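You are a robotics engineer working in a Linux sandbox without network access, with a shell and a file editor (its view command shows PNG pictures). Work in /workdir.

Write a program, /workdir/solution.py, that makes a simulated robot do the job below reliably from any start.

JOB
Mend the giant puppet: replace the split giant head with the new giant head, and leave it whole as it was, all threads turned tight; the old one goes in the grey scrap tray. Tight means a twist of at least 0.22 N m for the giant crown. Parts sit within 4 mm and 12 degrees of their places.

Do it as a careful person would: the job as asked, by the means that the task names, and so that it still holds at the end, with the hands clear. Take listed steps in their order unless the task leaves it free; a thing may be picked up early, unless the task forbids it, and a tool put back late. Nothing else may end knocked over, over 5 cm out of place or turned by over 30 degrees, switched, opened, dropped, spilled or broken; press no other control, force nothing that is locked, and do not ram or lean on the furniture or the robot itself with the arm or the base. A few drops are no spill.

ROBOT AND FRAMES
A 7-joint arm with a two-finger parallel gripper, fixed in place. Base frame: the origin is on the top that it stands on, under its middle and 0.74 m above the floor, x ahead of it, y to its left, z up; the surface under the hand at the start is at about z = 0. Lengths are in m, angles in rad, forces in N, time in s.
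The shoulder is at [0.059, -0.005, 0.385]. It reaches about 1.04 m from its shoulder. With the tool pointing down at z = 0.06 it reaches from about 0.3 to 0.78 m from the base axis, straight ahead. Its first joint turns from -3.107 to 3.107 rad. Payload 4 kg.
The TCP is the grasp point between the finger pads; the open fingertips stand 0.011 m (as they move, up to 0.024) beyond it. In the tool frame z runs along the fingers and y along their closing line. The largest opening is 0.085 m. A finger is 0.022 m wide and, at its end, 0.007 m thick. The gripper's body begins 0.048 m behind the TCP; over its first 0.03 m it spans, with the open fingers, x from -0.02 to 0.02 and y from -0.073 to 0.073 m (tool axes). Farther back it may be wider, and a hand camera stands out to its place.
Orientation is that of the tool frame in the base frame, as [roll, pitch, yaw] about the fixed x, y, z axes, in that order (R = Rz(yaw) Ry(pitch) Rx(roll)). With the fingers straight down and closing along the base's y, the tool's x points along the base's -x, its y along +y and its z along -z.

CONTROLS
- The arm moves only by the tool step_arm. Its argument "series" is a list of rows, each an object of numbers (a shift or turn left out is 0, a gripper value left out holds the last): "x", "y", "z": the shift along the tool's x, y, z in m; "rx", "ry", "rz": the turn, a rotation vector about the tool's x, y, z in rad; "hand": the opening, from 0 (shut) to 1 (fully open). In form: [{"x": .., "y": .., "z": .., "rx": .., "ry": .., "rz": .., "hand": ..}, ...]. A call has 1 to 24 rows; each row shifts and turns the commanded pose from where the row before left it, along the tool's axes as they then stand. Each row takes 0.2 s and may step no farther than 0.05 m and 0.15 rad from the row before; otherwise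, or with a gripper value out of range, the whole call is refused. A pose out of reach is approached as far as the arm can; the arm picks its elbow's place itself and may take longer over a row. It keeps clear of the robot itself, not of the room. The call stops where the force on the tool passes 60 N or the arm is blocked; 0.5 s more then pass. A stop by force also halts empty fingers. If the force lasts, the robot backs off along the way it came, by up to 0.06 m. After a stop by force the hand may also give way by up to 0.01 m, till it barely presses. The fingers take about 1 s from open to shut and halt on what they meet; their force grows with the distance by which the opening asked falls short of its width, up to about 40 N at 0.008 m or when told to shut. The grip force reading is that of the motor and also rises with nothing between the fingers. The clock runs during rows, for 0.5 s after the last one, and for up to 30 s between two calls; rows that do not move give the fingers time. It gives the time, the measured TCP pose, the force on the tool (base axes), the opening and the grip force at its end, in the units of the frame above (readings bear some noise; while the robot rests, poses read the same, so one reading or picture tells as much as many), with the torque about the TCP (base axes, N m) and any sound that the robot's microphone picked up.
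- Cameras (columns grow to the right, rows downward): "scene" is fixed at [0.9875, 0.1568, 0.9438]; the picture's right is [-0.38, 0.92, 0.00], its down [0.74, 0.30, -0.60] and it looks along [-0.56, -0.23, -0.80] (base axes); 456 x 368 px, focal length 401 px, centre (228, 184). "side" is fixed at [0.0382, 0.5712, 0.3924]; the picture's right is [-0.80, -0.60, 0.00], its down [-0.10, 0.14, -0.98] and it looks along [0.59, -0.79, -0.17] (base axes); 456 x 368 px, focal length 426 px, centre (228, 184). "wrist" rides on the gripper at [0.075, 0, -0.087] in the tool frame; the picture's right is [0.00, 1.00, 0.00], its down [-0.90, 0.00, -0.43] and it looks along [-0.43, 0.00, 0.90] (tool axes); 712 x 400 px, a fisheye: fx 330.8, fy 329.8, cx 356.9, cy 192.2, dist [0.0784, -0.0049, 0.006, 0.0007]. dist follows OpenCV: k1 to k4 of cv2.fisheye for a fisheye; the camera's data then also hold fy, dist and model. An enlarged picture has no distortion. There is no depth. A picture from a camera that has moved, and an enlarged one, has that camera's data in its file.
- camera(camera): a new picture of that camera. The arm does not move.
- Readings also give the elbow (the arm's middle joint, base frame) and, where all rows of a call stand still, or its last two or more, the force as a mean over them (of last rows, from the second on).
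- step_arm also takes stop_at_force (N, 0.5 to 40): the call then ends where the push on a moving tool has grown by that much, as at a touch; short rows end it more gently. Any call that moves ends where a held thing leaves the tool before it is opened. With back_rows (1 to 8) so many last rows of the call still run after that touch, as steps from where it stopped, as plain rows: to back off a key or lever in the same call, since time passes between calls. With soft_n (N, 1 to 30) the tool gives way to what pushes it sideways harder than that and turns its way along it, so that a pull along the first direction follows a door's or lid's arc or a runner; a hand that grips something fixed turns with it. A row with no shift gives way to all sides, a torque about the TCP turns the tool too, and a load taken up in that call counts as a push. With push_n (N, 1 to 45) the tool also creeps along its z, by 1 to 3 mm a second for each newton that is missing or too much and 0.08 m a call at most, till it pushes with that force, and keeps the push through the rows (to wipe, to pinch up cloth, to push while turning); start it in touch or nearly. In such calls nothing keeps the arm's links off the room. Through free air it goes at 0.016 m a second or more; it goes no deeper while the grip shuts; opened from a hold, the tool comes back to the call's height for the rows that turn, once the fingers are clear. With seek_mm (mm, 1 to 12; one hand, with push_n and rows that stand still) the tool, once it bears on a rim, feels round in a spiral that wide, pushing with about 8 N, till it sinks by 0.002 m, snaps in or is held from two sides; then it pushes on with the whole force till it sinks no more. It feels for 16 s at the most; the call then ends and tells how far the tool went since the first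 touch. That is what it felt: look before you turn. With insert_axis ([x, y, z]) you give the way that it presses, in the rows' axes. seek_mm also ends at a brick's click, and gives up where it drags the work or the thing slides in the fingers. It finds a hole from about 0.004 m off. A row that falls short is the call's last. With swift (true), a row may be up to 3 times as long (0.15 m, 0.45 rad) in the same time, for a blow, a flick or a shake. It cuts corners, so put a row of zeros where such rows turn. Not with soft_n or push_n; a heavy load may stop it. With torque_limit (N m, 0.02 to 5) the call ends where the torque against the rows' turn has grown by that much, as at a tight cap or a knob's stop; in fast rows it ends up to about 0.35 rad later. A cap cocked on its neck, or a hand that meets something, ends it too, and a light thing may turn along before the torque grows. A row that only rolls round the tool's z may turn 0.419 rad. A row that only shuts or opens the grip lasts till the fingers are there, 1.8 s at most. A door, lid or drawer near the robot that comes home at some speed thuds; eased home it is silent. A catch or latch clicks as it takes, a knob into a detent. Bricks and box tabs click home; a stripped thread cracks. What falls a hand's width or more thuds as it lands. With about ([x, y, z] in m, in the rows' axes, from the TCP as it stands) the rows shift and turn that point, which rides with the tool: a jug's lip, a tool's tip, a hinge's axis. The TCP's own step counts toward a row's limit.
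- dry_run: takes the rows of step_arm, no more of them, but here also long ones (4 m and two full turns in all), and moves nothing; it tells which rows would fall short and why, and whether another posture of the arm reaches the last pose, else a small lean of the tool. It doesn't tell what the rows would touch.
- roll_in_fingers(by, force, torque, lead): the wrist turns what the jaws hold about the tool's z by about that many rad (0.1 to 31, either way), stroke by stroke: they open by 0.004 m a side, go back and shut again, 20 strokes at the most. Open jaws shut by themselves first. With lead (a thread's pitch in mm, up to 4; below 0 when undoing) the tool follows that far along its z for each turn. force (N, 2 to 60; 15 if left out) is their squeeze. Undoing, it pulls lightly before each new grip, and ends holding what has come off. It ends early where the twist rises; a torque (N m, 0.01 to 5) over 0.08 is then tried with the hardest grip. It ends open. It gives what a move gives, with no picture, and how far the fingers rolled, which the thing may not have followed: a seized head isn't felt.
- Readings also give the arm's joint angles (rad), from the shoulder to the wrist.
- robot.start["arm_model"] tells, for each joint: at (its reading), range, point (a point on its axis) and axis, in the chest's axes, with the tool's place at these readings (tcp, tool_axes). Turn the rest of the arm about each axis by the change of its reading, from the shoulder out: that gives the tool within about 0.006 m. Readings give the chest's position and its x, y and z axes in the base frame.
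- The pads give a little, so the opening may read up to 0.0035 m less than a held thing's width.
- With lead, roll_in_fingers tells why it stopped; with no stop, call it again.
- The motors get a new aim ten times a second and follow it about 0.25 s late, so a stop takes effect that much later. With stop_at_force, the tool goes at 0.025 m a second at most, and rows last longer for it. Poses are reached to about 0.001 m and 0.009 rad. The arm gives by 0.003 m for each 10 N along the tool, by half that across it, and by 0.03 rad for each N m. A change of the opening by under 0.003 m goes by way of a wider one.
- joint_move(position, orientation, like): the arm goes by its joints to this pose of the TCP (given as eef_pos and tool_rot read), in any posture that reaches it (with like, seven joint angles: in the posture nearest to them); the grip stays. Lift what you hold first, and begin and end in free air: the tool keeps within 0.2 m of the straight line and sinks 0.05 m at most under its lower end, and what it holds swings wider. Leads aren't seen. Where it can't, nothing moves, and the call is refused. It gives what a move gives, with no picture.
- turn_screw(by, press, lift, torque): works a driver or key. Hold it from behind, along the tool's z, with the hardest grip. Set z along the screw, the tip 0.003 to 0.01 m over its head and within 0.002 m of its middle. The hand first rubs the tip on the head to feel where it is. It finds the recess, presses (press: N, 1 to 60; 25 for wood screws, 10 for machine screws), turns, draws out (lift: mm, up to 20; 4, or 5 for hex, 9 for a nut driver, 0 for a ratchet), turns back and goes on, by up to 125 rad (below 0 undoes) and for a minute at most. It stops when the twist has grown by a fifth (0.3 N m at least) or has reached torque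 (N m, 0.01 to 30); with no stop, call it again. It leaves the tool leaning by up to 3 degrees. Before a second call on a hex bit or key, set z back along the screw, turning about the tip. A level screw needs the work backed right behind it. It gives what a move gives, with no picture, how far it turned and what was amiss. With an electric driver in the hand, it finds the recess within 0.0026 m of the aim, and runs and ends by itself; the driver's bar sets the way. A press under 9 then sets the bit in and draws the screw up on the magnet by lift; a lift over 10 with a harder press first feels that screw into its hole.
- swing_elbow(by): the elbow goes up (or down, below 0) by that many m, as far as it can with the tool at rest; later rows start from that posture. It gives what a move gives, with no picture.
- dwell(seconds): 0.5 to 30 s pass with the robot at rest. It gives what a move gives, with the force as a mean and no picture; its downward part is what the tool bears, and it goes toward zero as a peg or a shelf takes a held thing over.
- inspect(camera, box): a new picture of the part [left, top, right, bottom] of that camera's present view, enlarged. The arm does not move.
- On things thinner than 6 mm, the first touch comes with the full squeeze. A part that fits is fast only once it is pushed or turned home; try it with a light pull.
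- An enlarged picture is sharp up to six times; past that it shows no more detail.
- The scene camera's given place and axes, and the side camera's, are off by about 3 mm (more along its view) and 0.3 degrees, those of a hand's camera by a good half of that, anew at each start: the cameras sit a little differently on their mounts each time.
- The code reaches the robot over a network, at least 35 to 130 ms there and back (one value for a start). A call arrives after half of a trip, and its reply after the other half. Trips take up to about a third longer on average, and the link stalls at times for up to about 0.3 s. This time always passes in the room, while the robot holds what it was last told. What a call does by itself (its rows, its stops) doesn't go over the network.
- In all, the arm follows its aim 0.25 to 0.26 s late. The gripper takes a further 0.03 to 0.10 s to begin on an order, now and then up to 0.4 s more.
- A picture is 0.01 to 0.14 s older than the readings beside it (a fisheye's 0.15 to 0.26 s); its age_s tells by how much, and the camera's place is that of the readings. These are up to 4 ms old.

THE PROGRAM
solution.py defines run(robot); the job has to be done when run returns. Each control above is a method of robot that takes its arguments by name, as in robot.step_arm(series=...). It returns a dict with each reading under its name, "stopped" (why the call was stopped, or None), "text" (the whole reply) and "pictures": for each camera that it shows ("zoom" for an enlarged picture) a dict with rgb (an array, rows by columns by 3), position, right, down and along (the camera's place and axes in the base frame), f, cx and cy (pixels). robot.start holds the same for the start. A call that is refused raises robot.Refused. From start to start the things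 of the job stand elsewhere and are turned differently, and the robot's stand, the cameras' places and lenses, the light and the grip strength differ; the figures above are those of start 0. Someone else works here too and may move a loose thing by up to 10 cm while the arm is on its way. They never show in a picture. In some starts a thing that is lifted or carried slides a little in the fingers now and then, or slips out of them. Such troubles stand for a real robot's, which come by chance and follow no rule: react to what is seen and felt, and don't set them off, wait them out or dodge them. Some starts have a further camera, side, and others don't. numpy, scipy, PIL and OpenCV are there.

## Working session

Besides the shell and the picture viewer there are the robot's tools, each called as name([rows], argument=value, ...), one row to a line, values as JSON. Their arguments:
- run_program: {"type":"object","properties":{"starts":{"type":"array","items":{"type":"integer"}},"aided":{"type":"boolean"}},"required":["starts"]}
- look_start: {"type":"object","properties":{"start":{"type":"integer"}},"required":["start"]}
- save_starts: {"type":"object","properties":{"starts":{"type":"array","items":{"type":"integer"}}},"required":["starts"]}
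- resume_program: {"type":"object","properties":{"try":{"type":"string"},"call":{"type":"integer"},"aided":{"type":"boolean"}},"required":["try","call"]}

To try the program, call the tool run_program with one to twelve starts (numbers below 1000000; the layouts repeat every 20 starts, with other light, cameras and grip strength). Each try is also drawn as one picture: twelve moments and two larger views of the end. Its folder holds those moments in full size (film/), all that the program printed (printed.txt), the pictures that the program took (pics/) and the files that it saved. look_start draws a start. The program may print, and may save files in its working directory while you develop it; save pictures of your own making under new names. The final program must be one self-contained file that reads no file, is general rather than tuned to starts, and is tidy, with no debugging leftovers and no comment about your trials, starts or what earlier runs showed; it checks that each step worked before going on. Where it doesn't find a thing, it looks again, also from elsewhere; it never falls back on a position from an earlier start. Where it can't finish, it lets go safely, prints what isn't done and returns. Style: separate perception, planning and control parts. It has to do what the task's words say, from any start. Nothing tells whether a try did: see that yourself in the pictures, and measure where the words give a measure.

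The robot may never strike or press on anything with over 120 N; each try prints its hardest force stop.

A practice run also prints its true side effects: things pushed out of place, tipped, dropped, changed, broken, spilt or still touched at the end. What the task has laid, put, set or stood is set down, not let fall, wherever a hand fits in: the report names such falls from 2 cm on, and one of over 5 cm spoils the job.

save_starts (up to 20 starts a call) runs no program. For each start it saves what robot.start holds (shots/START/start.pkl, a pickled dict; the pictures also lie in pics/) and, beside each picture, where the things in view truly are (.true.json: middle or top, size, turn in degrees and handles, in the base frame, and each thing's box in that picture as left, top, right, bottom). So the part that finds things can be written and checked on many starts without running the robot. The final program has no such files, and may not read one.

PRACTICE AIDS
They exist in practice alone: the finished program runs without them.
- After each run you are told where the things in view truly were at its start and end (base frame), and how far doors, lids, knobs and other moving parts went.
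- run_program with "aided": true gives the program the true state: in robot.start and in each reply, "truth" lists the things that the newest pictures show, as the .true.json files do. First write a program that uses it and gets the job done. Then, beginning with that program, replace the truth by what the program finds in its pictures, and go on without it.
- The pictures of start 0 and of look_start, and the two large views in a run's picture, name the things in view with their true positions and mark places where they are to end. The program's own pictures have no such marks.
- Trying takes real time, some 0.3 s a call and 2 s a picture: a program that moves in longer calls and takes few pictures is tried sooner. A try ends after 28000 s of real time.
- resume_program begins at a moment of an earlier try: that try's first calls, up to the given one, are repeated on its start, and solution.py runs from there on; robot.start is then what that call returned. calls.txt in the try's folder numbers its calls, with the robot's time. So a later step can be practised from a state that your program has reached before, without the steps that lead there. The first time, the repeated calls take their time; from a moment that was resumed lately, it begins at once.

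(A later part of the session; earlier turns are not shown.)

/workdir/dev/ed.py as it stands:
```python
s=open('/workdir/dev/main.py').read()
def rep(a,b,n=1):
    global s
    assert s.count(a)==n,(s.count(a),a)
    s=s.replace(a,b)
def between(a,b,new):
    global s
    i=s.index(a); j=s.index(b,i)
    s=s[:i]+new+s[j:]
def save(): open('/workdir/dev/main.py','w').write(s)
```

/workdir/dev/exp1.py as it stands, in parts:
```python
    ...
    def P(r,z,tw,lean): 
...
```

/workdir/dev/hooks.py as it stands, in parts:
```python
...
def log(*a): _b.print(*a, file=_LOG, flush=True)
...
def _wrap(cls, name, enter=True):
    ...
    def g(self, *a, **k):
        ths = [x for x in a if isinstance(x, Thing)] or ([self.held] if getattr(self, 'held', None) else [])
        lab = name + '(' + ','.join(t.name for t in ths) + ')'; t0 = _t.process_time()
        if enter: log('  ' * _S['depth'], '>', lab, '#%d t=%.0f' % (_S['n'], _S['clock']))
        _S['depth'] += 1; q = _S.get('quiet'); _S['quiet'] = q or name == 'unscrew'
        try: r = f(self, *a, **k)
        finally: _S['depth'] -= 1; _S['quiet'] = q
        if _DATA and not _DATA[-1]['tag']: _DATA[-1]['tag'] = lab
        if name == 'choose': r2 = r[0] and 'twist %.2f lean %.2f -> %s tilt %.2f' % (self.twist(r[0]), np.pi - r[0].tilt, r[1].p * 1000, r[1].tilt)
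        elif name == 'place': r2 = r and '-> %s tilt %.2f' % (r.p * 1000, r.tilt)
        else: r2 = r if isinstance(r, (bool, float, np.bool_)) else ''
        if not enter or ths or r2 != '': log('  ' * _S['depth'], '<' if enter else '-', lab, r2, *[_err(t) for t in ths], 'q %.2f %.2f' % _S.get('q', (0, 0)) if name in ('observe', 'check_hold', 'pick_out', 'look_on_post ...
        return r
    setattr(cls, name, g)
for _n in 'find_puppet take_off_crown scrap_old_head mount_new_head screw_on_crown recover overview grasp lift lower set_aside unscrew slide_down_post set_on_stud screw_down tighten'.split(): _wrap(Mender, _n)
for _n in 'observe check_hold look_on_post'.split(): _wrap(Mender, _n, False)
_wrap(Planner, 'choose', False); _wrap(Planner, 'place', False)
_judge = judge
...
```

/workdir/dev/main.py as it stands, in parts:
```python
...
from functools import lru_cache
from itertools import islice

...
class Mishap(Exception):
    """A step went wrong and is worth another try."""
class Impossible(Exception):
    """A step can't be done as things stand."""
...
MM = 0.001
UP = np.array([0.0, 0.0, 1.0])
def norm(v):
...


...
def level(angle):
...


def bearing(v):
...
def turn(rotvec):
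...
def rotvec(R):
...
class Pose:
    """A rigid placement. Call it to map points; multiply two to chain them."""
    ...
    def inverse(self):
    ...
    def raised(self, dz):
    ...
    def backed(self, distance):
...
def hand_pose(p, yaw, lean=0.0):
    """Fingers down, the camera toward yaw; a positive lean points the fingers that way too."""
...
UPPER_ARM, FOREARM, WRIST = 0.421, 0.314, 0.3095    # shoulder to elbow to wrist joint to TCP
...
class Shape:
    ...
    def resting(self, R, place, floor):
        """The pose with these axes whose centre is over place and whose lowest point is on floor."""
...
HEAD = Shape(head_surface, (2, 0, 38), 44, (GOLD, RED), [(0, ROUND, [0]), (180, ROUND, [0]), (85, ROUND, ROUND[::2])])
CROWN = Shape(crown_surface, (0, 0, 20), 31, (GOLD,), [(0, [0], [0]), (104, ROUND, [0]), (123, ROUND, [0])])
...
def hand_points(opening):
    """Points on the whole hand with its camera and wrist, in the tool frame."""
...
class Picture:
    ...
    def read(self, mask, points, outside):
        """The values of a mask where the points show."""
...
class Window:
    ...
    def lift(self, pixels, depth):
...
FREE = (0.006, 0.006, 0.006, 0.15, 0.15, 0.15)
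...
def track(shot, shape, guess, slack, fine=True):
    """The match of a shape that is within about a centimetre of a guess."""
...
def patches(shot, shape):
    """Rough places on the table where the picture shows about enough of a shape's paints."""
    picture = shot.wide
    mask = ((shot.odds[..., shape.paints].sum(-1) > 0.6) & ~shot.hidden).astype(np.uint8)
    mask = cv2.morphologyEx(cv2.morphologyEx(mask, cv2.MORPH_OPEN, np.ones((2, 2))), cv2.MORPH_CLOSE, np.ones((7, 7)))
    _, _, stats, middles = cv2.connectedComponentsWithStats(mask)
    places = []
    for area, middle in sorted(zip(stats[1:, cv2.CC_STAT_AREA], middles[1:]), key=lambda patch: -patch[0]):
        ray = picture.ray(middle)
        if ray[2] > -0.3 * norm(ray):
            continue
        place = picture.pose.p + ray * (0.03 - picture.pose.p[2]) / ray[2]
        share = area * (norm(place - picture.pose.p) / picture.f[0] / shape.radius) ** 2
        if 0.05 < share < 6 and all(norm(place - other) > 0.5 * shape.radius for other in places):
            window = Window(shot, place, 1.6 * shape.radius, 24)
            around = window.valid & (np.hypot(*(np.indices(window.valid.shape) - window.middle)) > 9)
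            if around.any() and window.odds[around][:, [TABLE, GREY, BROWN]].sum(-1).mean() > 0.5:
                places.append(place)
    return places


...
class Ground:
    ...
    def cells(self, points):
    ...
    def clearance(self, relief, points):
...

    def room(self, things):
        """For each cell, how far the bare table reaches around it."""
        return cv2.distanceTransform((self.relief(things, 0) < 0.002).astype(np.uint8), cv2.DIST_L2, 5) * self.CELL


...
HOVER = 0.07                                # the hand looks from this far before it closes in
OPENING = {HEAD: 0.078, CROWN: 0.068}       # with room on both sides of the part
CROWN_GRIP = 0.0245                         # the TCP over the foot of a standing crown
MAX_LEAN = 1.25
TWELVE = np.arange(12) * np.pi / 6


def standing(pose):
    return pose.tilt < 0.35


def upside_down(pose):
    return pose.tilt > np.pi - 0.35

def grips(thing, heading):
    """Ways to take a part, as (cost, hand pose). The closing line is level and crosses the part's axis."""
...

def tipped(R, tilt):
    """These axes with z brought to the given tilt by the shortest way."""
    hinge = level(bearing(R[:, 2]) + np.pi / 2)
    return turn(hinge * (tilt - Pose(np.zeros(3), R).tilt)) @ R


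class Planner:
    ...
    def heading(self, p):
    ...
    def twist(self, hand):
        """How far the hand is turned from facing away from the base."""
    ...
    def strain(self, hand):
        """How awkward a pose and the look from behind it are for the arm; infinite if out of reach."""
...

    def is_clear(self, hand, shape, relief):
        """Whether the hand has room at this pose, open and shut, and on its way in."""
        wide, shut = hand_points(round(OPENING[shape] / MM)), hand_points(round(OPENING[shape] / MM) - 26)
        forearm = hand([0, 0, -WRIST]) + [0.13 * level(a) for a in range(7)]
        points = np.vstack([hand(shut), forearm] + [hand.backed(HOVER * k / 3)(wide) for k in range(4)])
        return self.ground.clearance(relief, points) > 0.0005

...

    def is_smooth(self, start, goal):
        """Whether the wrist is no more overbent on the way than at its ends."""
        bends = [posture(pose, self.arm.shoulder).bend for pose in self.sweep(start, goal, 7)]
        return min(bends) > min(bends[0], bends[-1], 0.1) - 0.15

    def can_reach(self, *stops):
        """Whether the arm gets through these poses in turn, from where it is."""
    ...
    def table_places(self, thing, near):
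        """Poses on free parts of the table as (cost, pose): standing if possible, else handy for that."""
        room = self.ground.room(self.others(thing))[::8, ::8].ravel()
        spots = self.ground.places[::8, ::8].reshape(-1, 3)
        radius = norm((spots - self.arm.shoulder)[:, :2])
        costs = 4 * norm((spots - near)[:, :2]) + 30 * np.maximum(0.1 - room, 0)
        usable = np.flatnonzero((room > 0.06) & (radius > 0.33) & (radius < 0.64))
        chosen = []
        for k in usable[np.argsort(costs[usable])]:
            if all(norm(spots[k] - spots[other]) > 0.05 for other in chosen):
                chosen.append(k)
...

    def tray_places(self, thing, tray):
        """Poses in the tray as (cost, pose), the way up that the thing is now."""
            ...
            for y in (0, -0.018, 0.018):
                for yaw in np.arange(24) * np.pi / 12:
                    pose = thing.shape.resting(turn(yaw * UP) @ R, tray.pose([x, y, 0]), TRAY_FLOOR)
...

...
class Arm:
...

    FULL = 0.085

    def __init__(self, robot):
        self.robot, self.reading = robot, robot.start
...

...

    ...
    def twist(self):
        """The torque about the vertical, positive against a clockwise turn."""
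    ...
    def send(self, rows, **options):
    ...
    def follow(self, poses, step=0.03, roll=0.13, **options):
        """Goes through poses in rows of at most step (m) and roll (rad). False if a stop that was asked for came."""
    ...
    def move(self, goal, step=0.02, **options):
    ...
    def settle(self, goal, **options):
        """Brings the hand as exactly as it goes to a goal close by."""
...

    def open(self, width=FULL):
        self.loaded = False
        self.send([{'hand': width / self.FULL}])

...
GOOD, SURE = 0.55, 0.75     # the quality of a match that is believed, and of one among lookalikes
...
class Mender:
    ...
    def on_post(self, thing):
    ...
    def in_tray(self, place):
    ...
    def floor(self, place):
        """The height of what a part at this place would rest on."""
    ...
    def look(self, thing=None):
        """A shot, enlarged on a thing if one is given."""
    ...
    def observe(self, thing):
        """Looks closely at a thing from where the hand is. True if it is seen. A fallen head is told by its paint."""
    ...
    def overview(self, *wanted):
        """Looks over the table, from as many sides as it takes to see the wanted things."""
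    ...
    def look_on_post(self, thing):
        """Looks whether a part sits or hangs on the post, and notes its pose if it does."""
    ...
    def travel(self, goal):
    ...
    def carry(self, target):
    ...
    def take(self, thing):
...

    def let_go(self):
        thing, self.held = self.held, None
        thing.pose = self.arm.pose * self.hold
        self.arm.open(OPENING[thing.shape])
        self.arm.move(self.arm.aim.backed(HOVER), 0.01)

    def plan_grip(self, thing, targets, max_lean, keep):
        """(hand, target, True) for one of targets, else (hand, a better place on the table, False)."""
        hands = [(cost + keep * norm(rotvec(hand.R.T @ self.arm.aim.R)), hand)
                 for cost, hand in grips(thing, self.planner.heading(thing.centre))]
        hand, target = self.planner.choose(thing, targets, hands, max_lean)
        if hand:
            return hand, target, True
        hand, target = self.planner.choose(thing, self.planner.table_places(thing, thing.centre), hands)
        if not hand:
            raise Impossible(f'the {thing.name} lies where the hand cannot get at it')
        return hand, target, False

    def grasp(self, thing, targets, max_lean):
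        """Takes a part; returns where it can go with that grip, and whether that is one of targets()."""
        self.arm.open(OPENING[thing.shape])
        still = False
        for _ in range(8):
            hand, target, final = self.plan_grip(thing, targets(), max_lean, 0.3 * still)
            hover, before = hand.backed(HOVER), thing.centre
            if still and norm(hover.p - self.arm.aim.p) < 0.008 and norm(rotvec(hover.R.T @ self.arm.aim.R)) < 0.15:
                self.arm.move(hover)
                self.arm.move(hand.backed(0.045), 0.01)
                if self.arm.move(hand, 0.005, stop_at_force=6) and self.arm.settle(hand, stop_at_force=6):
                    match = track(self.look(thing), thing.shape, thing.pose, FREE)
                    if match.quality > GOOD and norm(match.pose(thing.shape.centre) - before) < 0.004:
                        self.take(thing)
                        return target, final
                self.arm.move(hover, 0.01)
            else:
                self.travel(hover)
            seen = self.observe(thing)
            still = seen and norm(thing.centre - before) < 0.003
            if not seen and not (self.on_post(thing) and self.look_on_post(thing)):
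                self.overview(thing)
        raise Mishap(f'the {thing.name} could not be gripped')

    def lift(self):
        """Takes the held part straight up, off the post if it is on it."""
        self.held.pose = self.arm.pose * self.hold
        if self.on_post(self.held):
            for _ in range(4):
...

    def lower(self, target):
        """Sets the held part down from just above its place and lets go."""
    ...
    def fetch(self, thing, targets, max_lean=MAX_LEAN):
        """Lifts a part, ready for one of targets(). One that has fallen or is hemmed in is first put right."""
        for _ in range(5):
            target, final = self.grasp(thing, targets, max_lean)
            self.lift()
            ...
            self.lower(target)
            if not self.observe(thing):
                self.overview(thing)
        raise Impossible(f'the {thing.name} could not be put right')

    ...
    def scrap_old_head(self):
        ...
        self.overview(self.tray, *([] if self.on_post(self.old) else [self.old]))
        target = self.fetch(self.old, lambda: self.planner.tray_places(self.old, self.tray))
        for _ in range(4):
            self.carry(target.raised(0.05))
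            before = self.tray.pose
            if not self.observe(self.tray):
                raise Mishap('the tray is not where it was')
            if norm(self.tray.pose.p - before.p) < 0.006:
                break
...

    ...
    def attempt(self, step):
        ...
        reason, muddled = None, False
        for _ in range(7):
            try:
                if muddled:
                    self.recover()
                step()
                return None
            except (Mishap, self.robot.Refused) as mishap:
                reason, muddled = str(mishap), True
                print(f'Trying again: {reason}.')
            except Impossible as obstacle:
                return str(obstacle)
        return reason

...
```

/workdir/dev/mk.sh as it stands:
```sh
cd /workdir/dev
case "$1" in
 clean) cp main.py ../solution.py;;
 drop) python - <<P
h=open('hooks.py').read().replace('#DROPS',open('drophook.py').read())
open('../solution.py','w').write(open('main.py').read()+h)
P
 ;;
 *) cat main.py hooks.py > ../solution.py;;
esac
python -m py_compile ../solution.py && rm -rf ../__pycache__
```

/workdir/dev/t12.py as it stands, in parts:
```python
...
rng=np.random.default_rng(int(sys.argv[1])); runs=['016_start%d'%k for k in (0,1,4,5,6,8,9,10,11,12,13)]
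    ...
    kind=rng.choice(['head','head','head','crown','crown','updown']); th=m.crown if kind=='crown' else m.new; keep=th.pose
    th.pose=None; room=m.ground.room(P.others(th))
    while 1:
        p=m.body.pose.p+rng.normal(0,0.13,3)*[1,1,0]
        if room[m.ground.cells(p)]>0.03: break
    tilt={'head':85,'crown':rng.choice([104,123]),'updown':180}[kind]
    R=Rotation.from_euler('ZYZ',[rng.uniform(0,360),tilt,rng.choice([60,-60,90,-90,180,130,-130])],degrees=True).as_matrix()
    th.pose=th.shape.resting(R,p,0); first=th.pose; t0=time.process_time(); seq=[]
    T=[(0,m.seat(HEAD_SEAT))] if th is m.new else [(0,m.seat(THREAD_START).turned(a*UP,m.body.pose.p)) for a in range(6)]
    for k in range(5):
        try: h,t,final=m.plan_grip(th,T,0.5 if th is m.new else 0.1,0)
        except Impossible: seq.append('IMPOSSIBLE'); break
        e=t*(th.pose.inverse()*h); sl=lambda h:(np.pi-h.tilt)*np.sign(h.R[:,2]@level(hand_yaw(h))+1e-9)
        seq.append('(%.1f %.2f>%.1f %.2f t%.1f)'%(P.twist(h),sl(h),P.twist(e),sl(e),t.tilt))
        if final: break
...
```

```bash
cd /workdir/dev; cp main.py main_v1.py; cat > e.py <<'E'
from ed import *
rep("from itertools import islice","from itertools import islice, product")
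rep('''    def room(self, things):
        """For each cell, how far the bare table reaches around it."""
        return cv2.distanceTransform((self.relief(things, 0) < 0.002).astype(np.uint8), cv2.DIST_L2, 5) * self.CELL
''','''    def room(self, things, floor=0.0):
        """For each cell, how far it is to anything that stands higher than floor."""
        return cv2.distanceTransform((self.relief(things, 0) < floor + 0.002).astype(np.uint8), cv2.DIST_L2, 5) * self.CELL
''')
rep('''OPENING = {HEAD: 0.078, CROWN: 0.068}       # with room on both sides of the part
''','''FULL_OPENING = 0.085
OPENING = {HEAD: 0.078, CROWN: 0.068}       # with room on both sides of the part
''')
rep('''TWELVE = np.arange(12) * np.pi / 6

''','''TWELVE = np.arange(12) * np.pi / 6
TWENTY_FOUR = np.arange(24) * np.pi / 12
RING = 0.33, 0.64                           # the distances from the shoulder at which parts are handled best

# A grip and where it takes the part: to its goal, to a better place on the table, or dragged into the open.
Plan = namedtuple('Plan', 'hand opening target purpose')
DELIVER, PUT_RIGHT, DRAG = range(3)

''')
rep('''def tipped(R, tilt):''','''def rough_grips(thing):
    """Yields (cost, hand pose, opening) that get a part between the fingers anyhow, with little to spare."""
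    points = thing.points
    for yaw, lean, sway in product(TWENTY_FOUR, (0, 0.3, -0.3, 0.6, -0.6), (0, 0.25, -0.25)):
        hand = hand_pose(thing.centre, yaw, lean) * Pose(np.zeros(3), turn([sway, 0, 0]))
        x, y, _ = hand.inverse()(points).T
        low, high = np.percentile(y[abs(x) < 0.016], (0, 100))
        if high - low + 0.009 <= FULL_OPENING:
            skew = abs(np.sin(2 * np.arccos(np.clip(hand.R[:, 1] @ thing.pose.R[:, 2], -1, 1))))
            for back in (0.006, 0.014):
                yield skew + 2 * abs(sway) + 50 * back, (hand * Pose([0, (low + high) / 2, 0])).backed(back), high - low + 0.009


def tipped(R, tilt):''')
between('''    def is_clear(self, hand, shape, relief):''','''    def is_smooth(''','''    def is_clear(self, hand, opening, relief):
        """Whether the hand has room at this pose, open and shut, and on its way in."""
        wide, shut = hand_points(round(opening / MM)), hand_points(round(opening / MM) - 26)
        forearm = hand([0, 0, -WRIST]) + [0.13 * level(a) for a in range(7)]
        points = np.vstack([hand(shut), forearm] + [hand.backed(HOVER * k / 3)(wide) for k in range(4)])
        return self.ground.clearance(relief, points) > 0.0005

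    def choose(self, thing, targets, hands, purpose, max_lean=MAX_LEAN):
        """The easiest plan among (cost, hand) that take the thing as it stands and (cost, target), or None."""
        tight, roomy = (self.ground.relief(self.others(thing), margin) for margin in (0.005, 0.02))
        opening, ups, options = OPENING[thing.shape], np.array([target.R[2] for _, target in targets]).reshape(-1, 3), []
        for cost, hand in hands:
            cost += self.strain(hand)
            if cost < np.inf and self.is_clear(hand, opening, tight):
                cost += 0.5 * (not self.is_clear(hand, opening, roomy))
                grip = thing.pose.inverse() * hand
                for k in np.flatnonzero(-ups @ grip.R[:, 2] > np.cos(max_lean)):
                    extra, target = targets[k]
                    end = target * grip
                    options.append((cost + extra + self.strain(end), hand, target, end))
        refusals = {}
        for _, hand, target, end in cheapest(options):
            if sum(refusals.values()) > 40:
                break
            if refusals.get(hand, 0) < 3 and self.is_clear(end.raised(0.002), opening, tight) and self.is_smooth(hand, end):
                if self.can_reach(hand.backed(HOVER), hand, end.raised(0.02), end, end.backed(HOVER)):
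                    return Plan(hand, opening, target, purpose)
                refusals[hand] = refusals.get(hand, 0) + 1
        return None

    def choose_drag(self, thing, floor):
        """The easiest plan that draws a hemmed-in part along its floor into the open, or None."""
        others, points, centre = self.others(thing), thing.points + 0.004 * UP, thing.centre
        bare, tight, room = self.ground.relief(others, 0), self.ground.relief(others, 0.005), self.ground.room(others, floor)

        def snags(shift):
            return (points[:, 2] < bare[self.ground.cells(points + shift)]).sum()

        def cramp(shift):
            radius = norm((centre + shift - self.arm.shoulder)[:2])
            return 60 * max(0.1 - room[self.ground.cells(centre + shift)], 0) + 30 * max(RING[0] - radius, radius - RING[1], 0)

        lanes = [list(takewhile(lambda shift: snags(shift) <= snags(0), np.outer(np.arange(1, 13) * 0.01, level(angle))))
                 for angle in TWENTY_FOUR]
        hands = cheapest((cost + self.strain(hand), hand, opening) for cost, hand, opening in rough_grips(thing))
        options = []
        for cost, hand, opening in islice((way for way in hands if self.is_clear(*way[1:], tight)), 30):
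            body = hand(hand_points(round(opening / MM)))
            for lane in lanes:
                options += [(cost + cramp(shift) + 8 * norm(shift), hand, opening, shift)
                            for shift in takewhile(lambda shift: self.ground.clearance(tight, body + shift) > 0, lane)
                            if cramp(shift) < cramp(0) - 0.3]
        clear = (option for option in cheapest(options) if self.is_clear(Pose(option[3]) * option[1], option[2], tight))
        for _, hand, opening, shift in islice(clear, 40):
            end = Pose(shift) * hand
            if self.strain(end) < np.inf and self.can_reach(hand.backed(HOVER), hand, end, end.backed(HOVER)):
                return Plan(hand, opening, Pose(shift) * thing.pose, DRAG)
        return None

    def place(self, thing, hold, targets):
        """The easiest of (cost, target) for a held thing. If it has slid, the fingers may land a little before it."""
        relief = self.ground.relief(self.others(thing), 0.005)
        ends = [(cost, target, target * hold.inverse()) for cost, target in targets]
        options = cheapest((cost + self.strain(end), target, end) for cost, target, end in ends)
        for gap in (0.002, 0.008, 0.015):
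            clear = (option for option in options if self.is_clear(option[2].raised(gap), OPENING[thing.shape], relief))
            for _, target, end in islice(clear, 12):
                if self.can_reach(end.raised(0.02), end, end.backed(HOVER)):
                    return target
        return None

''')
rep("from itertools import islice, product","from itertools import islice, product, takewhile")
rep('''def standing(pose):''','''def cheapest(options):
    """The options whose first item, the cost, is finite, from the lowest cost up."""
    return sorted((option for option in options if option[0] < np.inf), key=lambda option: option[0])


def standing(pose):''')
rep("(radius > 0.33) & (radius < 0.64)","(radius > RING[0]) & (radius < RING[1])")
between('''        places = []
        for extra, R in stances:''','''    def tray_places(''','''        relief = self.ground.relief(self.others(thing), 0.015)

        @lru_cache(None)
        def awkwardness(k, direction):
            """The cost of standing up a part that lies on spot k with its top toward a direction (degrees)."""
            yaw, p = np.radians(direction), spots[k] + 0.04 * UP
            hands = hand_pose(p, yaw, -0.9), hand_pose(p, yaw + np.pi, 0.9)
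            strains = [self.strain(hand) for hand in hands if self.is_clear(hand, OPENING[thing.shape], relief)]
            return min(strains + [12]) + 3 * abs(np.cos(yaw - self.heading(p))) + 60 * max(0.1 - room[k], 0)

        places = []
        for (extra, R), k, yaw in product(stances, chosen[:20], TWELVE):
            pose = thing.shape.resting(turn(yaw * UP) @ R, spots[k], 0)
            later = awkwardness(k, round(np.degrees(bearing(pose.R[:, 2])), -1)) if pose.tilt > 1 else 0
            places.append((costs[k] + extra + later, pose))
        return places

''')
rep("for yaw in np.arange(24) * np.pi / 12:","for yaw in TWENTY_FOUR:")
rep('''    FULL = 0.085

''','')
rep('''    def open(self, width=FULL):
        self.loaded = False
        self.send([{'hand': width / self.FULL}])''','''    def open(self, width):
        self.loaded = False
        self.send([{'hand': min(width / FULL_OPENING, 1)}])''')
rep('''    def let_go(self):
        thing, self.held = self.held, None
        thing.pose = self.arm.pose * self.hold
        self.arm.open(OPENING[thing.shape])
''','''    def let_go(self, opening=None):
        thing, self.held = self.held, None
        thing.pose = self.arm.pose * self.hold
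        self.arm.open(opening or OPENING[thing.shape])
''')
between('''    def plan_grip(''','''    def lift(self):''','''    def plan_grip(self, thing, targets, max_lean, keep):
        """A plan for one of targets, else one that betters how the part lies. keep favours the hand's present turn."""
        planner = self.planner
        hands = [(cost + keep * norm(rotvec(hand.R.T @ self.arm.aim.R)), hand)
                 for cost, hand in grips(thing, planner.heading(thing.centre))]
        plan = (planner.choose(thing, targets, hands, DELIVER, max_lean)
                or planner.choose(thing, planner.table_places(thing, thing.centre), hands, PUT_RIGHT)
                or not self.on_post(thing) and planner.choose_drag(thing, self.floor(thing.centre)))
        if not plan:
            raise Impossible(f'the {thing.name} lies where the hand cannot get at it')
        return plan

    def grasp(self, thing, targets, max_lean):
        """Takes a part once it is seen to lie still; returns the plan that goes with that grip."""
        self.arm.open(OPENING[thing.shape])
        still, plan = False, None
        for _ in range(8):
            if not (still and plan.purpose == DRAG):
                plan = self.plan_grip(thing, targets(), max_lean, 0.3 * still)
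            hand, hover, before = plan.hand, plan.hand.backed(HOVER), thing.centre
            if still and norm(hover.p - self.arm.aim.p) < 0.008 and norm(rotvec(hover.R.T @ self.arm.aim.R)) < 0.15:
                if abs(self.arm.width - plan.opening) > 0.002:
                    self.arm.open(plan.opening)
                self.arm.move(hover)
                self.arm.move(hand.backed(0.045), 0.01)
                if self.arm.move(hand, 0.005, stop_at_force=6) and self.arm.settle(hand, stop_at_force=6):
                    match = track(self.look(thing), thing.shape, thing.pose, FREE)
                    if match.quality > GOOD and norm(match.pose(thing.shape.centre) - before) < 0.004:
                        self.take(thing)
                        return plan
                self.arm.move(hover, 0.01)
            else:
                self.travel(hover)
            seen = self.observe(thing)
            still = seen and norm(thing.centre - before) < 0.003
            if not seen and not (self.on_post(thing) and self.look_on_post(thing)):
                self.overview(thing)
        raise Mishap(f'the {thing.name} could not be gripped')

    def drag(self, plan):
        """Draws the gripped part just over its floor to the plan's target and lets go."""
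        start = self.held.centre
        shift = (plan.target(self.held.shape.centre) - start) * (1, 1, 0)
        self.arm.move(self.arm.aim.raised(0.004), 0.002)
        self.arm.move(Pose(shift) * self.arm.aim, 0.005, stop_at_force=8)
        self.arm.move(self.arm.aim.raised(self.floor(start + shift) - self.floor(start) - 0.006), 0.002, stop_at_force=4)
        self.let_go(plan.opening)

''')
between('''        for _ in range(5):
            target, final''','''            if not self.observe(thing):
                self.overview(thing)
        raise Impossible(f'the {thing.name} could not be put''','''        for _ in range(7):
            plan = self.grasp(thing, targets, max_lean)
            if plan.purpose == DRAG:
                self.drag(plan)
            else:
                self.lift()
                if plan.purpose == DELIVER:
                    return plan.target
                self.carry(plan.target.raised(0.02))
                self.lower(plan.target)
''')
rep('''        target = self.fetch(self.old, lambda: self.planner.tray_places(self.old, self.tray))
''','''        try:
            target = self.fetch(self.old, lambda: self.planner.tray_places(self.old, self.tray))
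        except Impossible:
            if self.old.pose and self.in_tray(self.old.centre):     # it has slipped into the tray by itself
                return
            raise
''')
save()
E
python e.py
python - <<'E'
s=open('/workdir/dev/t12.py').read()
s=s.replace('''    th.pose=None; room=m.ground.room(P.others(th))
    while 1:
        p=m.body.pose.p+rng.normal(0,0.13,3)*[1,1,0]
        if room[m.ground.cells(p)]>0.03: break
    tilt={'head':85,'crown':rng.choice([104,123]),'updown':180}[kind]
    R=Rotation.from_euler('ZYZ',[rng.uniform(0,360),tilt,rng.choice([60,-60,90,-90,180,130,-130])],degrees=True).as_matrix()
    th.pose=th.shape.resting(R,p,0);''','''    th.pose=None; room=m.ground.room(P.others(th)); rel0=m.ground.relief(P.others(th),0)
    while 1:
        p=m.body.pose.p+rng.normal(0,0.12,3)*[1,1,0]
        tilt={'head':85,'crown':rng.choice([104,123]),'updown':180}[kind]
        R=Rotation.from_euler('ZYZ',[rng.uniform(0,360),tilt,rng.choice([60,-60,90,-90,180,130,-130])],degrees=True).as_matrix()
        if m.ground.clearance(rel0,th.shape.resting(R,p,m.floor(p))(th.shape.points))>-0.001: break
    th.pose=th.shape.resting(R,p,m.floor(p));''')
s=s.replace("try: h,t,final=m.plan_grip(th,T,0.5 if th is m.new else 0.1,0)","try: h,_,t,pur=m.plan_grip(th,T,0.5 if th is m.new else 0.1,0); final=pur==0")
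s=s.replace("seq.append('(%.1f","seq.append(('DRAG%.0f'%(1000*norm(t.p-th.pose.p)) if pur==2 else '')+'(%.1f").replace("range(5)","range(7)")
open('/workdir/dev/t12.py','w').write(s)
s=open('/workdir/dev/hooks.py').read()
s=s.replace("if name == 'choose': r2 = r[0] and 'twist %.2f lean %.2f -> %s tilt %.2f' % (self.twist(r[0]), np.pi - r[0].tilt, r[1].p * 1000, r[1].tilt)","if name.startswith('choose'): r2 = r and 'twist %.2f lean %.2f open %.3f -> %s tilt %.2f' % (self.twist(r[0]), np.pi - r[0].tilt, r[1], r[2].p * 1000, r[2].tilt)")
s=s.replace("_wrap(Planner, 'place', False)","_wrap(Planner, 'place', False); _wrap(Planner, 'choose_drag', False)").replace("grasp lift","grasp drag lift")
open('/workdir/dev/hooks.py','w').write(s)
E
python t12.py 1 45 > o1.txt 2>&1 & python t12.py 2 45 > o2.txt 2>&1; wait; cat o1.txt o2.txt | cut -c1-250
```

```text
start8 crown 104 rho 0.45 room 0.05 [ 0.1  -0.03] ax -2.5 (0.7 -0.15>1.8 -0.15 t1.8) (1.8 1.05>-0.8 -0.77 t0.0) (0.0 0.00>0.1 0.00 t0.0) 8s
start5 crown 104 rho 0.55 room 0.04 [-0.1   0.02] ax 2.5 DRAG120(-1.6 0.25>-1.5 0.25 t1.8) (-0.5 0.60>-1.5 -0.82 t0.4) (0.0 0.00>0.1 0.00 t0.0) 8s
start8 head 85 rho 0.80 room 0.09 [-0.09 -0.33] ax 3.0 (-0.1 0.45>2.1 -1.03 t0.0) (0.5 0.00>-1.1 0.00 t0.0) 3s
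start10 head 85 rho 0.46 room 0.07 [0.26 0.01] ax -2.5 (0.7 0.30>-1.5 -1.18 t0.0) (0.7 0.00>-1.3 0.00 t0.0) 3s
start11 updown 180 rho 0.38 room 0.07 [-0.1   0.13] ax -2.0 (-0.5 1.20>-1.0 -0.44 t1.5) (-1.2 1.05>-1.7 -0.45 t0.0) 4s
start10 crown 123 rho 0.58 room 0.03 [ 0.02 -0.11] ax 0.4 (0.4 -0.15>-1.5 -0.15 t2.1) (-1.5 -0.90>1.6 1.05 t0.2) (0.0 0.00>0.1 0.00 t0.0) 7s
start12 crown 104 rho 0.29 room 0.05 [0.07 0.11] ax -0.1 (-0.1 0.00>-1.5 0.00 t1.8) (1.6 0.90>-1.0 -0.72 t0.2) (0.0 0.00>-0.3 0.00 t0.0) 7s
start13 crown 104 rho 0.24 room 0.05 [0.08 0.16] ax 2.8 DRAG120(1.0 -0.30>0.7 -0.30 t1.8) (-0.6 0.00>1.5 0.00 t1.8) (1.6 1.05>0.3 -0.77 t0.0) (0.0 0.00>-0.5 0.00 t0.0) 13s
start11 head 85 rho 0.52 room 0.04 [ 0.07 -0.14] ax 1.9 DRAG110(0.4 0.00>0.2 0.00 t1.5) (-1.5 0.45>-1.1 -1.03 t0.0) (-0.2 0.00>2.1 -0.00 t0.0) 7s
start1 head 85 rho 0.31 room 0.12 [0.15 0.16] ax -1.2 (2.0 0.45>-1.0 -1.03 t0.0) (0.6 0.00>1.9 -0.00 t0.0) 4s
start13 head 85 rho 0.29 room 0.06 [-0.    0.14] ax -1.2 (2.0 0.30>-1.2 -1.18 t0.0) (-1.2 0.00>1.9 -0.00 t0.0) 2s
start9 crown 104 rho 0.67 room 0.10 [-0.08 -0.24] ax -1.9 (1.2 0.00>1.6 0.00 t1.8) (1.6 1.05>0.2 -0.77 t0.0) (0.0 0.00>0.2 0.00 t0.0) 8s
start9 head 85 rho 0.38 room 0.07 [-0.11  0.12] ax -1.1 (2.1 -0.30>1.5 -0.30 t1.5) (1.5 0.90>-0.6 -0.58 t0.0) (1.6 0.00>-1.2 0.00 t0.0) 7s
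start10 updown 180 rho 0.36 room 0.05 [-0.01  0.14] ax 1.2 (-1.1 1.20>-1.3 -0.44 t1.5) (-1.4 0.90>-1.4 -0.60 t0.0) (1.1 0.00>-1.3 -0.00 t0.0) 12s
start11 crown 104 rho 0.44 room 0.06 [-0.11  0.04] ax 1.0 DRAG80(-2.0 0.30>-1.9 0.30 t1.8) (-2.0 0.75>-0.1 -0.87 t0.2) (0.0 0.00>0.4 0.00 t0.0) 7s
start9 crown 123 rho 0.30 room 0.04 [0.09 0.1 ] ax 0.6 (0.6 -0.90>1.6 1.05 t0.2) (0.0 0.00>0.2 0.00 t0.0) 3s
start9 crown 123 rho 0.40 room 0.00 [-0.04  0.05] ax 1.7 IMPOSSIBLE 3s
start11 head 85 rho 0.41 room 0.10 [ 0.22 -0.04] ax -0.1 (-0.1 -0.60>1.3 0.88 t0.0) (1.3 0.00>-1.1 -0.00 t0.0) 3s
start4 head 85 rho 0.48 room 0.04 [-0.09  0.04] ax -1.7 DRAG60(2.0 0.00>2.1 0.00 t1.5) DRAG90(1.5 0.00>1.5 0.00 t1.5) (-1.6 -0.30>-1.1 1.18 t0.0) (0.5 0.00>-1.3 -0.00 t0.0) 11s
start6 head 85 rho 0.47 room 0.05 [ 0.12 -0.02] ax 0.9 (0.9 -0.75>1.3 0.73 t0.0) (1.3 0.00>-1.0 0.00 t0.0) 5s
start4 head 85 rho 0.55 room 0.08 [ 0.15 -0.09] ax -0.9 (-0.9 -0.30>-1.3 1.18 t0.0) (1.0 0.00>1.9 -0.00 t0.0) 3s
start11 head 85 rho 0.26 room 0.07 [0.05 0.14] ax 2.5 (-0.7 -0.15>1.6 -0.15 t1.5) (1.6 0.60>-0.5 -0.88 t0.0) (1.7 0.00>-1.1 0.00 t0.0) 5s
start13 updown 180 rho 0.48 room 0.04 [-0.09 -0.02] ax 3.1 (0.5 -0.60>1.7 1.04 t1.5) (-1.6 0.00>1.7 0.00 t1.5) (1.7 0.60>-1.0 -0.90 t0.0) (1.2 0.15>-1.2 0.15 t0.0) 7s
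start8 crown 123 rho 0.44 room 0.06 [ 0.11 -0.02] ax 0.0 (0.0 -0.60>1.9 1.15 t0.4) (0.0 0.00>0.1 0.00 t0.0) 2s
start5 crown 104 rho 0.53 room 0.04 [ 0.1  -0.04] ax -1.6 (1.6 0.00>1.5 0.00 t1.8) (-1.6 -0.75>-1.1 1.07 t0.0) (0.0 0.00>0.1 0.00 t0.0) 9s
start8 crown 123 rho 0.47 room 0.05 [-0.1   0.05] ax -2.1 DRAG120(1.1 0.00>1.3 0.00 t2.1) (1.2 1.05>1.7 -0.90 t0.2) (0.0 0.00>0.4 0.00 t0.0) 11s
start9 head 85 rho 0.46 room 0.05 [ 0.1  -0.07] ax -0.1 DRAG30(-0.0 0.00>-0.0 0.00 t1.5) (-0.1 -0.30>1.6 1.18 t0.0) (0.1 0.00>-1.2 0.00 t0.0) 5s
start10 updown 180 rho 0.57 room 0.05 [ 0.06 -0.1 ] ax 0.2 (-1.1 0.75>-1.5 -1.00 t1.5) (1.5 -0.45>1.1 1.05 t0.0) (-1.8 0.00>-1.3 0.00 t0.0) 12s
start8 crown 104 rho 0.49 room 0.03 [-0.14  0.05] ax -2.0 DRAG50(-0.7 0.60>-0.7 0.60 t1.8) (1.2 -0.15>-1.3 -0.15 t1.8) (1.8 -0.75>1.3 1.07 t0.0) (0.0 0.00>0.0 0.00 t0.0) 11s
start8 crown 123 rho 0.47 room 0.04 [ 0.1  -0.05] ax -1.8 (1.4 0.00>1.6 0.00 t2.1) (1.6 0.90>-1.5 -0.85 t0.4) (0.0 0.00>-0.2 0.00 t0.0) 8s
start11 head 85 rho 0.39 room 0.05 [ 0.18 -0.02] ax 2.7 (-0.5 0.30>-1.1 -1.18 t0.0) (-0.1 0.00>-1.1 0.00 t0.0) 2s
start8 head 85 rho 0.38 room 0.03 [-0.02  0.1 ] ax -1.2 (-1.2 0.00>1.6 0.00 t1.5) (-1.6 0.60>-1.5 -0.88 t0.0) (0.8 0.00>-1.1 0.00 t0.0) 8s
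start10 head 85 rho 0.36 room 0.07 [0.12 0.1 ] ax -0.3 (-0.3 -0.45>1.5 1.03 t0.0) (0.4 0.00>1.9 0.00 t0.0) 2s
start6 head 85 rho 0.44 room 0.04 [0.11 0.01] ax 0.1 (0.1 0.30>1.6 0.30 t1.5) (-1.6 0.75>-1.0 -0.73 t0.0) (0.6 0.00>2.2 0.00 t0.0) 7s
start10 head 85 rho 0.48 room 0.05 [-0.1   0.04] ax 0.4 DRAG100(2.0 0.00>2.1 0.00 t1.5) (0.5 -0.30>1.6 1.18 t0.0) (0.1 0.00>-1.3 0.00 t0.0) 5s
start6 head 85 rho 0.54 room 0.10 [ 0.24 -0.13] ax -1.5 (1.7 0.75>-1.5 -0.73 t0.0) (1.6 0.00>-1.0 0.00 t0.0) 6s
start10 crown 123 rho 0.58 room 0.04 [-0.1  -0.07] ax -0.1 (-0.1 0.15>-1.7 0.15 t2.1) (1.4 0.90>-1.7 -0.85 t0.4) (0.0 0.00>-0.3 0.00 t0.0) 8s
start13 head 85 rho 0.43 room 0.04 [ 0.13 -0.04] ax -0.5 (-0.5 -0.60>1.3 0.88 t0.0) (-0.3 0.00>-1.2 0.00 t0.0) 4s
start9 head 85 rho 0.21 room 0.13 [-0.01  0.26] ax -3.0 (0.2 -0.30>1.7 -0.30 t1.5) (1.7 0.90>-0.5 -0.58 t0.0) (1.8 0.00>-1.2 -0.00 t0.0) 6s
start10 head 85 rho 0.42 room 0.05 [-0.12  0.14] ax -2.1 DRAG60(1.6 -0.30>1.6 -0.30 t1.5) (1.1 1.05>1.6 -0.43 t0.0) (-0.0 0.00>1.9 0.00 t0.0) 10s
start4 head 85 rho 0.32 room 0.09 [0.09 0.14] ax 2.4 (-0.8 0.90>-1.0 -0.58 t0.0) (-1.0 0.00>1.9 -0.00 t0.0) 3s
start9 crown 123 rho 0.35 room 0.09 [-0.09  0.14] ax 0.3 (0.3 0.00>-1.4 0.00 t2.1) (1.7 1.05>0.6 -0.90 t0.2) (0.0 0.00>0.5 0.00 t0.0) 8s
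start0 crown 123 rho 0.61 room 0.04 [-0.1  -0.14] ax 1.6 (1.6 0.00>-1.7 0.00 t2.1) (1.5 1.05>-1.7 -0.90 t0.2) (0.0 0.00>-0.0 0.00 t0.0) 7s
start6 crown 123 rho 0.41 room 0.05 [-0.01  0.13] ax 2.1 (-1.1 1.05>-1.4 -0.90 t0.2) (0.0 0.00>0.2 0.00 t0.0) 6s
start5 head 85 rho 0.30 room 0.05 [0.08 0.2 ] ax -2.4 (0.8 0.00>1.5 0.00 t1.5) (1.5 0.90>0.9 -0.58 t0.0) (0.1 0.00>2.0 0.00 t0.0) 10s
start12 head 85 rho 0.35 room 0.03 [0.09 0.05] ax -2.4 DRAG90(0.6 0.00>0.6 0.00 t1.5) (0.8 -0.30>1.5 -0.30 t1.5) (1.5 0.75>-1.1 -0.73 t0.0) (-1.2 0.00>1.9 -0.00 t0.0) 11s
start4 head 85 rho 0.50 room 0.04 [-0.1   0.02] ax 0.5 DRAG120(0.4 0.00>0.5 0.00 t1.5) (0.5 -0.45>1.7 1.03 t0.0) (1.6 0.00>-1.3 0.00 t0.0) 6s
start12 crown 123 rho 0.50 room 0.05 [-0.1  -0.03] ax 0.0 DRAG10(0.2 0.25>0.2 0.25 t2.1) DRAG100(0.2 0.25>0.1 0.25 t2.1) (-0.1 0.15>-1.7 0.15 t2.1) (1.4 0.90>-1.7 -0.85 t0.4) (0.0 0.00>-0.2 0.00 t0.0) 13s
start12 crown 123 rho 0.27 room 0.08 [0.07 0.13] ax 1.1 (1.1 -0.90>1.6 1.05 t0.2) (0.0 0.00>0.2 0.00 t0.0) 5s
start8 head 85 rho 0.26 room 0.11 [0.15 0.16] ax -0.8 (-0.8 -0.30>-1.1 1.18 t0.0) (0.5 0.00>-1.1 -0.00 t0.0) 3s
start9 head 85 rho 0.27 room 0.09 [-0.01  0.17] ax 0.6 (0.6 0.00>-1.4 0.00 t1.5) (1.7 0.75>-0.4 -0.73 t0.0) (1.1 0.15>-1.2 0.15 t0.0) 6s
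start11 crown 104 rho 0.11 room 0.04 [0.1  0.31] ax -0.3 DRAG30(-0.1 -0.60>-0.2 -0.60 t1.8) (-0.4 -0.45>0.6 0.97 t0.4) (0.0 0.00>0.4 0.00 t0.0) 4s
start0 crown 123 rho 0.48 room 0.04 [-0.09 -0.  ] ax 1.2 DRAG10(1.6 0.25>1.6 0.25 t2.1) (1.2 0.00>-1.6 0.00 t2.1) (-1.6 -0.90>1.5 1.05 t0.2) (0.0 0.00>-0.0 0.00 t0.0) 7s
start12 head 85 rho 0.59 room 0.05 [-0.08 -0.15] ax 3.0 DRAG30(1.3 0.00>1.4 0.00 t1.5) (-0.1 0.30>2.0 -1.18 t0.0) (-0.1 0.15>1.9 0.15 t0.0) 4s
start13 head 85 rho 0.45 room 0.13 [ 0.3  -0.03] ax 0.2 (0.2 0.00>-1.4 0.00 t1.5) (1.8 0.75>-0.4 -0.73 t0.0) (-1.3 0.00>1.9 -0.00 t0.0) 7s
start12 head 85 rho 0.58 room 0.07 [-0.1  -0.13] ax -0.7 (-0.7 0.45>-1.7 0.45 t1.5) (1.4 0.75>-1.3 -0.73 t0.0) (-0.4 0.00>1.9 -0.00 t0.0) 6s
start4 head 85 rho 0.45 room 0.05 [-0.11  0.09] ax -0.4 DRAG70(-0.3 0.30>-0.3 0.30 t1.5) (-0.4 0.15>1.7 0.15 t1.5) (1.7 -0.60>1.2 0.88 t0.0) (-0.3 0.15>1.9 0.15 t0.0) 11s
start8 head 85 rho 0.58 room 0.05 [ 0.   -0.13] ax -2.7 (0.4 0.00>1.7 0.00 t1.5) (-1.5 -0.60>1.6 0.88 t0.0) (1.6 0.00>-1.1 0.00 t0.0) 8s
start6 crown 123 rho 0.62 room 0.04 [-0.1  -0.07] ax -1.1 (2.0 0.00>1.6 0.00 t2.1) (1.6 0.90>0.5 -0.85 t0.4) (0.0 0.00>0.4 0.00 t0.0) 6s
start5 updown 180 rho 0.56 room 0.04 [ 0.09 -0.08] ax 0.1 (-1.6 0.60>-1.5 -1.04 t1.5) (-1.7 1.05>-1.0 -0.45 t0.0) 7s
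start12 crown 104 rho 0.16 room 0.03 [0.05 0.27] ax -2.8 DRAG120(-0.5 -0.30>-0.9 -0.30 t1.8) (-0.1 -0.15>1.5 -0.15 t1.8) (1.6 1.05>0.1 -0.77 t0.0) (0.0 0.00>-0.2 0.00 t0.0) 10s
start6 head 85 rho 0.61 room 0.06 [-0.11 -0.05] ax -1.1 (2.0 -0.30>-1.4 -0.30 t1.5) (-1.5 0.75>-1.4 -0.73 t0.0) (0.2 0.00>2.2 0.00 t0.0) 8s
start0 head 85 rho 0.60 room 0.06 [-0.12 -0.12] ax -0.8 (-0.8 0.75>-1.7 0.75 t1.5) (1.5 -0.15>1.7 -0.15 t1.5) (1.7 0.75>-1.5 -0.73 t0.0) (-0.5 0.00>-1.4 -0.00 t0.0) 10s
start10 crown 123 rho 0.57 room 0.05 [-0.13 -0.05] ax 1.8 DRAG110(1.7 -0.30>1.6 -0.30 t2.1) (-1.4 0.90>-0.8 -0.85 t0.4) (0.0 0.00>0.0 0.00 t0.0) 6s
start4 head 85 rho 0.63 room 0.07 [-0.08 -0.13] ax 0.4 (0.3 0.00>-1.7 0.00 t1.5) (1.5 0.75>-1.1 -0.73 t0.0) (1.0 0.00>1.9 0.00 t0.0) 7s
start0 head 85 rho 0.40 room 0.10 [0.15 0.06] ax -0.7 (-0.7 -0.60>1.8 0.88 t0.0) (-0.3 0.00>-1.4 -0.00 t0.0) 4s
start4 updown 180 rho 0.29 room 0.05 [0.25 0.2 ] ax 2.5 (1.1 1.20>1.8 -0.44 t1.5) (1.9 0.75>-1.3 -0.75 t0.0) (0.4 0.00>1.9 0.00 t0.0) 13s
start6 head 85 rho 0.31 room 0.05 [0.33 0.11] ax -2.9 DRAG50(0.3 0.00>0.4 0.00 t1.5) (0.3 0.00>1.4 0.00 t1.5) (1.4 0.75>-0.8 -0.73 t0.0) (-1.8 0.00>-1.0 0.00 t0.0) 11s
start13 head 85 rho 0.56 room 0.06 [-0.08 -0.12] ax 2.3 (-0.8 0.30>-1.1 -1.18 t0.0) (0.4 0.00>1.9 -0.00 t0.0) 2s
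start8 head 85 rho 0.23 room 0.12 [0.01 0.27] ax 2.2 (-1.1 1.05>-1.9 -0.43 t0.0) (-0.3 0.00>-1.1 0.00 t0.0) 5s
start13 crown 104 rho 0.54 room 0.04 [-0.07 -0.1 ] ax -2.9 (0.2 0.00>-1.4 0.00 t1.8) (-1.4 0.75>-0.7 -0.87 t0.2) (0.0 0.00>-0.2 0.00 t0.0) 6s
start10 crown 104 rho 0.45 room 0.04 [-0.13  0.11] ax 1.6 DRAG70(1.9 -0.30>1.8 -0.30 t1.8) (1.5 -0.60>1.1 1.02 t0.2) (0.0 0.00>-0.4 0.00 t0.0) 8s
start6 crown 123 rho 0.61 room 0.06 [ 0.03 -0.13] ax -1.9 (1.2 0.00>1.5 0.00 t2.1) (1.5 0.90>0.5 -0.85 t0.4) (0.0 0.00>0.3 0.00 t0.0) 8s
start9 updown 180 rho 0.46 room 0.06 [ 0.2  -0.06] ax 2.0 (-1.0 -0.90>1.5 0.74 t1.5) (1.3 0.15>-1.7 0.15 t1.5) (1.5 0.90>-0.7 -0.60 t0.0) (1.0 0.00>-1.2 0.00 t0.0) 19s
start13 head 85 rho 0.59 room 0.09 [-0.04 -0.17] ax 0.2 (0.2 0.00>1.7 0.00 t1.5) (-1.4 0.75>1.8 -0.73 t0.0) (0.2 0.00>-1.2 -0.00 t0.0) 6s
start11 crown 123 rho 0.57 room 0.08 [-0.05 -0.15] ax 1.2 (1.2 0.00>-1.5 0.00 t2.1) (1.7 0.90>-0.9 -0.85 t0.4) (0.0 0.00>0.3 0.00 t0.0) 9s
start4 crown 123 rho 0.39 room 0.03 [0.08 0.08] ax 0.6 DRAG70(-0.2 0.00>-0.3 0.00 t2.1) (0.5 -0.75>1.3 1.20 t0.2) (0.0 0.00>0.3 0.00 t0.0) 7s
start12 crown 104 rho 0.18 room 0.08 [0.11 0.21] ax -1.0 (-1.0 -0.30>-0.6 1.12 t0.4) (0.0 0.00>0.3 0.00 t0.0) 4s
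start6 crown 123 rho 0.65 room 0.08 [-0.02 -0.16] ax 2.6 (-0.5 0.90>-0.2 -0.85 t0.4) (0.0 0.00>-0.5 0.00 t0.0) 4s
start12 updown 180 rho 0.21 room 0.14 [0.12 0.19] ax -1.7 (1.1 1.20>1.7 -0.44 t1.5) (-1.3 -0.75>1.3 0.75 t0.0) (0.8 0.00>-1.2 0.00 t0.0) 12s
start11 crown 123 rho 0.62 room 0.04 [-0.13 -0.16] ax -0.3 DRAG60(1.8 -0.30>1.7 -0.30 t2.1) (-0.3 0.15>-1.5 0.15 t2.1) (1.7 0.90>-0.9 -0.85 t0.4) (0.0 0.00>-0.2 0.00 t0.0) 11s
start9 crown 123 rho 0.34 room 0.02 [0.07 0.07] ax -0.5 (-0.5 0.15>-1.6 0.15 t2.1) (1.6 1.05>0.3 -0.90 t0.2) (0.5 0.00>-0.0 0.00 t0.0) 7s
start12 head 85 rho 0.44 room 0.05 [-0.13  0.05] ax 1.2 DRAG110(1.9 0.25>2.0 0.25 t1.5) (-1.9 0.30>-1.0 -1.18 t0.0) (1.1 0.00>1.9 0.00 t0.0) 6s
start9 head 85 rho 0.37 room 0.04 [-0.06  0.09] ax 2.4 DRAG60(0.8 0.00>0.9 0.00 t1.5) (-0.7 1.20>-1.5 -0.28 t0.0) (0.1 0.00>-1.2 -0.00 t0.0) 5s
start9 head 85 rho 0.51 room 0.05 [-0.1  -0.06] ax 1.0 DRAG120(0.9 0.00>0.8 0.00 t1.5) (0.8 -0.30>1.2 1.18 t0.0) (-0.4 0.00>1.9 -0.00 t0.0) 5s
start9 crown 123 rho 0.32 room 0.10 [0.15 0.07] ax 3.0 (-0.1 0.00>1.6 0.00 t2.1) (1.6 1.05>0.4 -0.90 t0.2) (0.0 0.00>0.4 0.00 t0.0) 8s
start6 updown 180 rho 0.65 room 0.07 [-0.06 -0.14] ax -2.9 (-1.1 0.75>1.4 -0.89 t1.5) (1.6 0.90>0.5 -0.60 t0.0) (0.3 0.00>-1.0 -0.00 t0.0) 12s
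start5 crown 123 rho 0.45 room 0.08 [-0.09  0.14] ax 2.2 (2.2 -0.60>1.1 1.15 t0.4) (0.0 0.00>0.3 0.00 t0.0) 4s
start1 crown 104 rho 0.43 room 0.04 [-0.13  0.13] ax -0.5 DRAG40(1.9 -0.30>1.8 -0.30 t1.8) (-0.5 0.30>-1.5 0.30 t1.8) (-1.4 -0.90>1.7 0.92 t0.0) (0.0 0.00>0.0 0.00 t0.0) 10s
start8 head 85 rho 0.69 room 0.07 [ 0.25 -0.28] ax -2.2 (1.0 0.60>-1.8 -0.88 t0.0) (-0.9 0.00>2.0 0.00 t0.0) 4s
```

```bash
cd /workdir/dev; cat > drophook.py <<'E'
# dev only: lets go of each part once at a random point of a carry, to exercise the recovery
_rng = _rnd.Random(int(_t.time() * 1000))
_BUDGET = {'crown': 1, 'split head': 1, 'new head': 1}
_travel0 = Mender.travel
def _travel(self, goal):
    th = self.held
    if th and _BUDGET.get(th.name, 0) > 0 and (th.name != 'crown' or _rng.random() < 0.6):
        path = self.planner.path(goal, self.held, self.hold)
        if len(path) > 5:
            _BUDGET[th.name] -= 1
            k = _rng.randrange(2, len(path) - 1)
            self.arm.follow(path[:k], 0.02)
            log('DEVDROP', th.name, (self.arm.pose * self.hold).p * 1000)
            self.robot.step_arm(series=[{'hand': 0.8}, {}, {}])
            self.arm.send([{'hand': 0}])
            raise Mishap('dev drop did not fall')
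    return _travel0(self, goal)
Mender.travel = _travel
E
sh mk.sh; cat pr.sh
```

```text
d=${1:-$(ls -d /workdir/runs/* | tail -1)}; echo $d; cat $d/printed.txt | sed 's/ | joints allow[^|]*//; s/ | joint angles[^|]*//; s/wrist_force/F/; s/ft_torque/T/; s/gripper_force/g/; s/eef_pos/p/; s/tool_rot/r/' | cut -c1-${2:-420}
```

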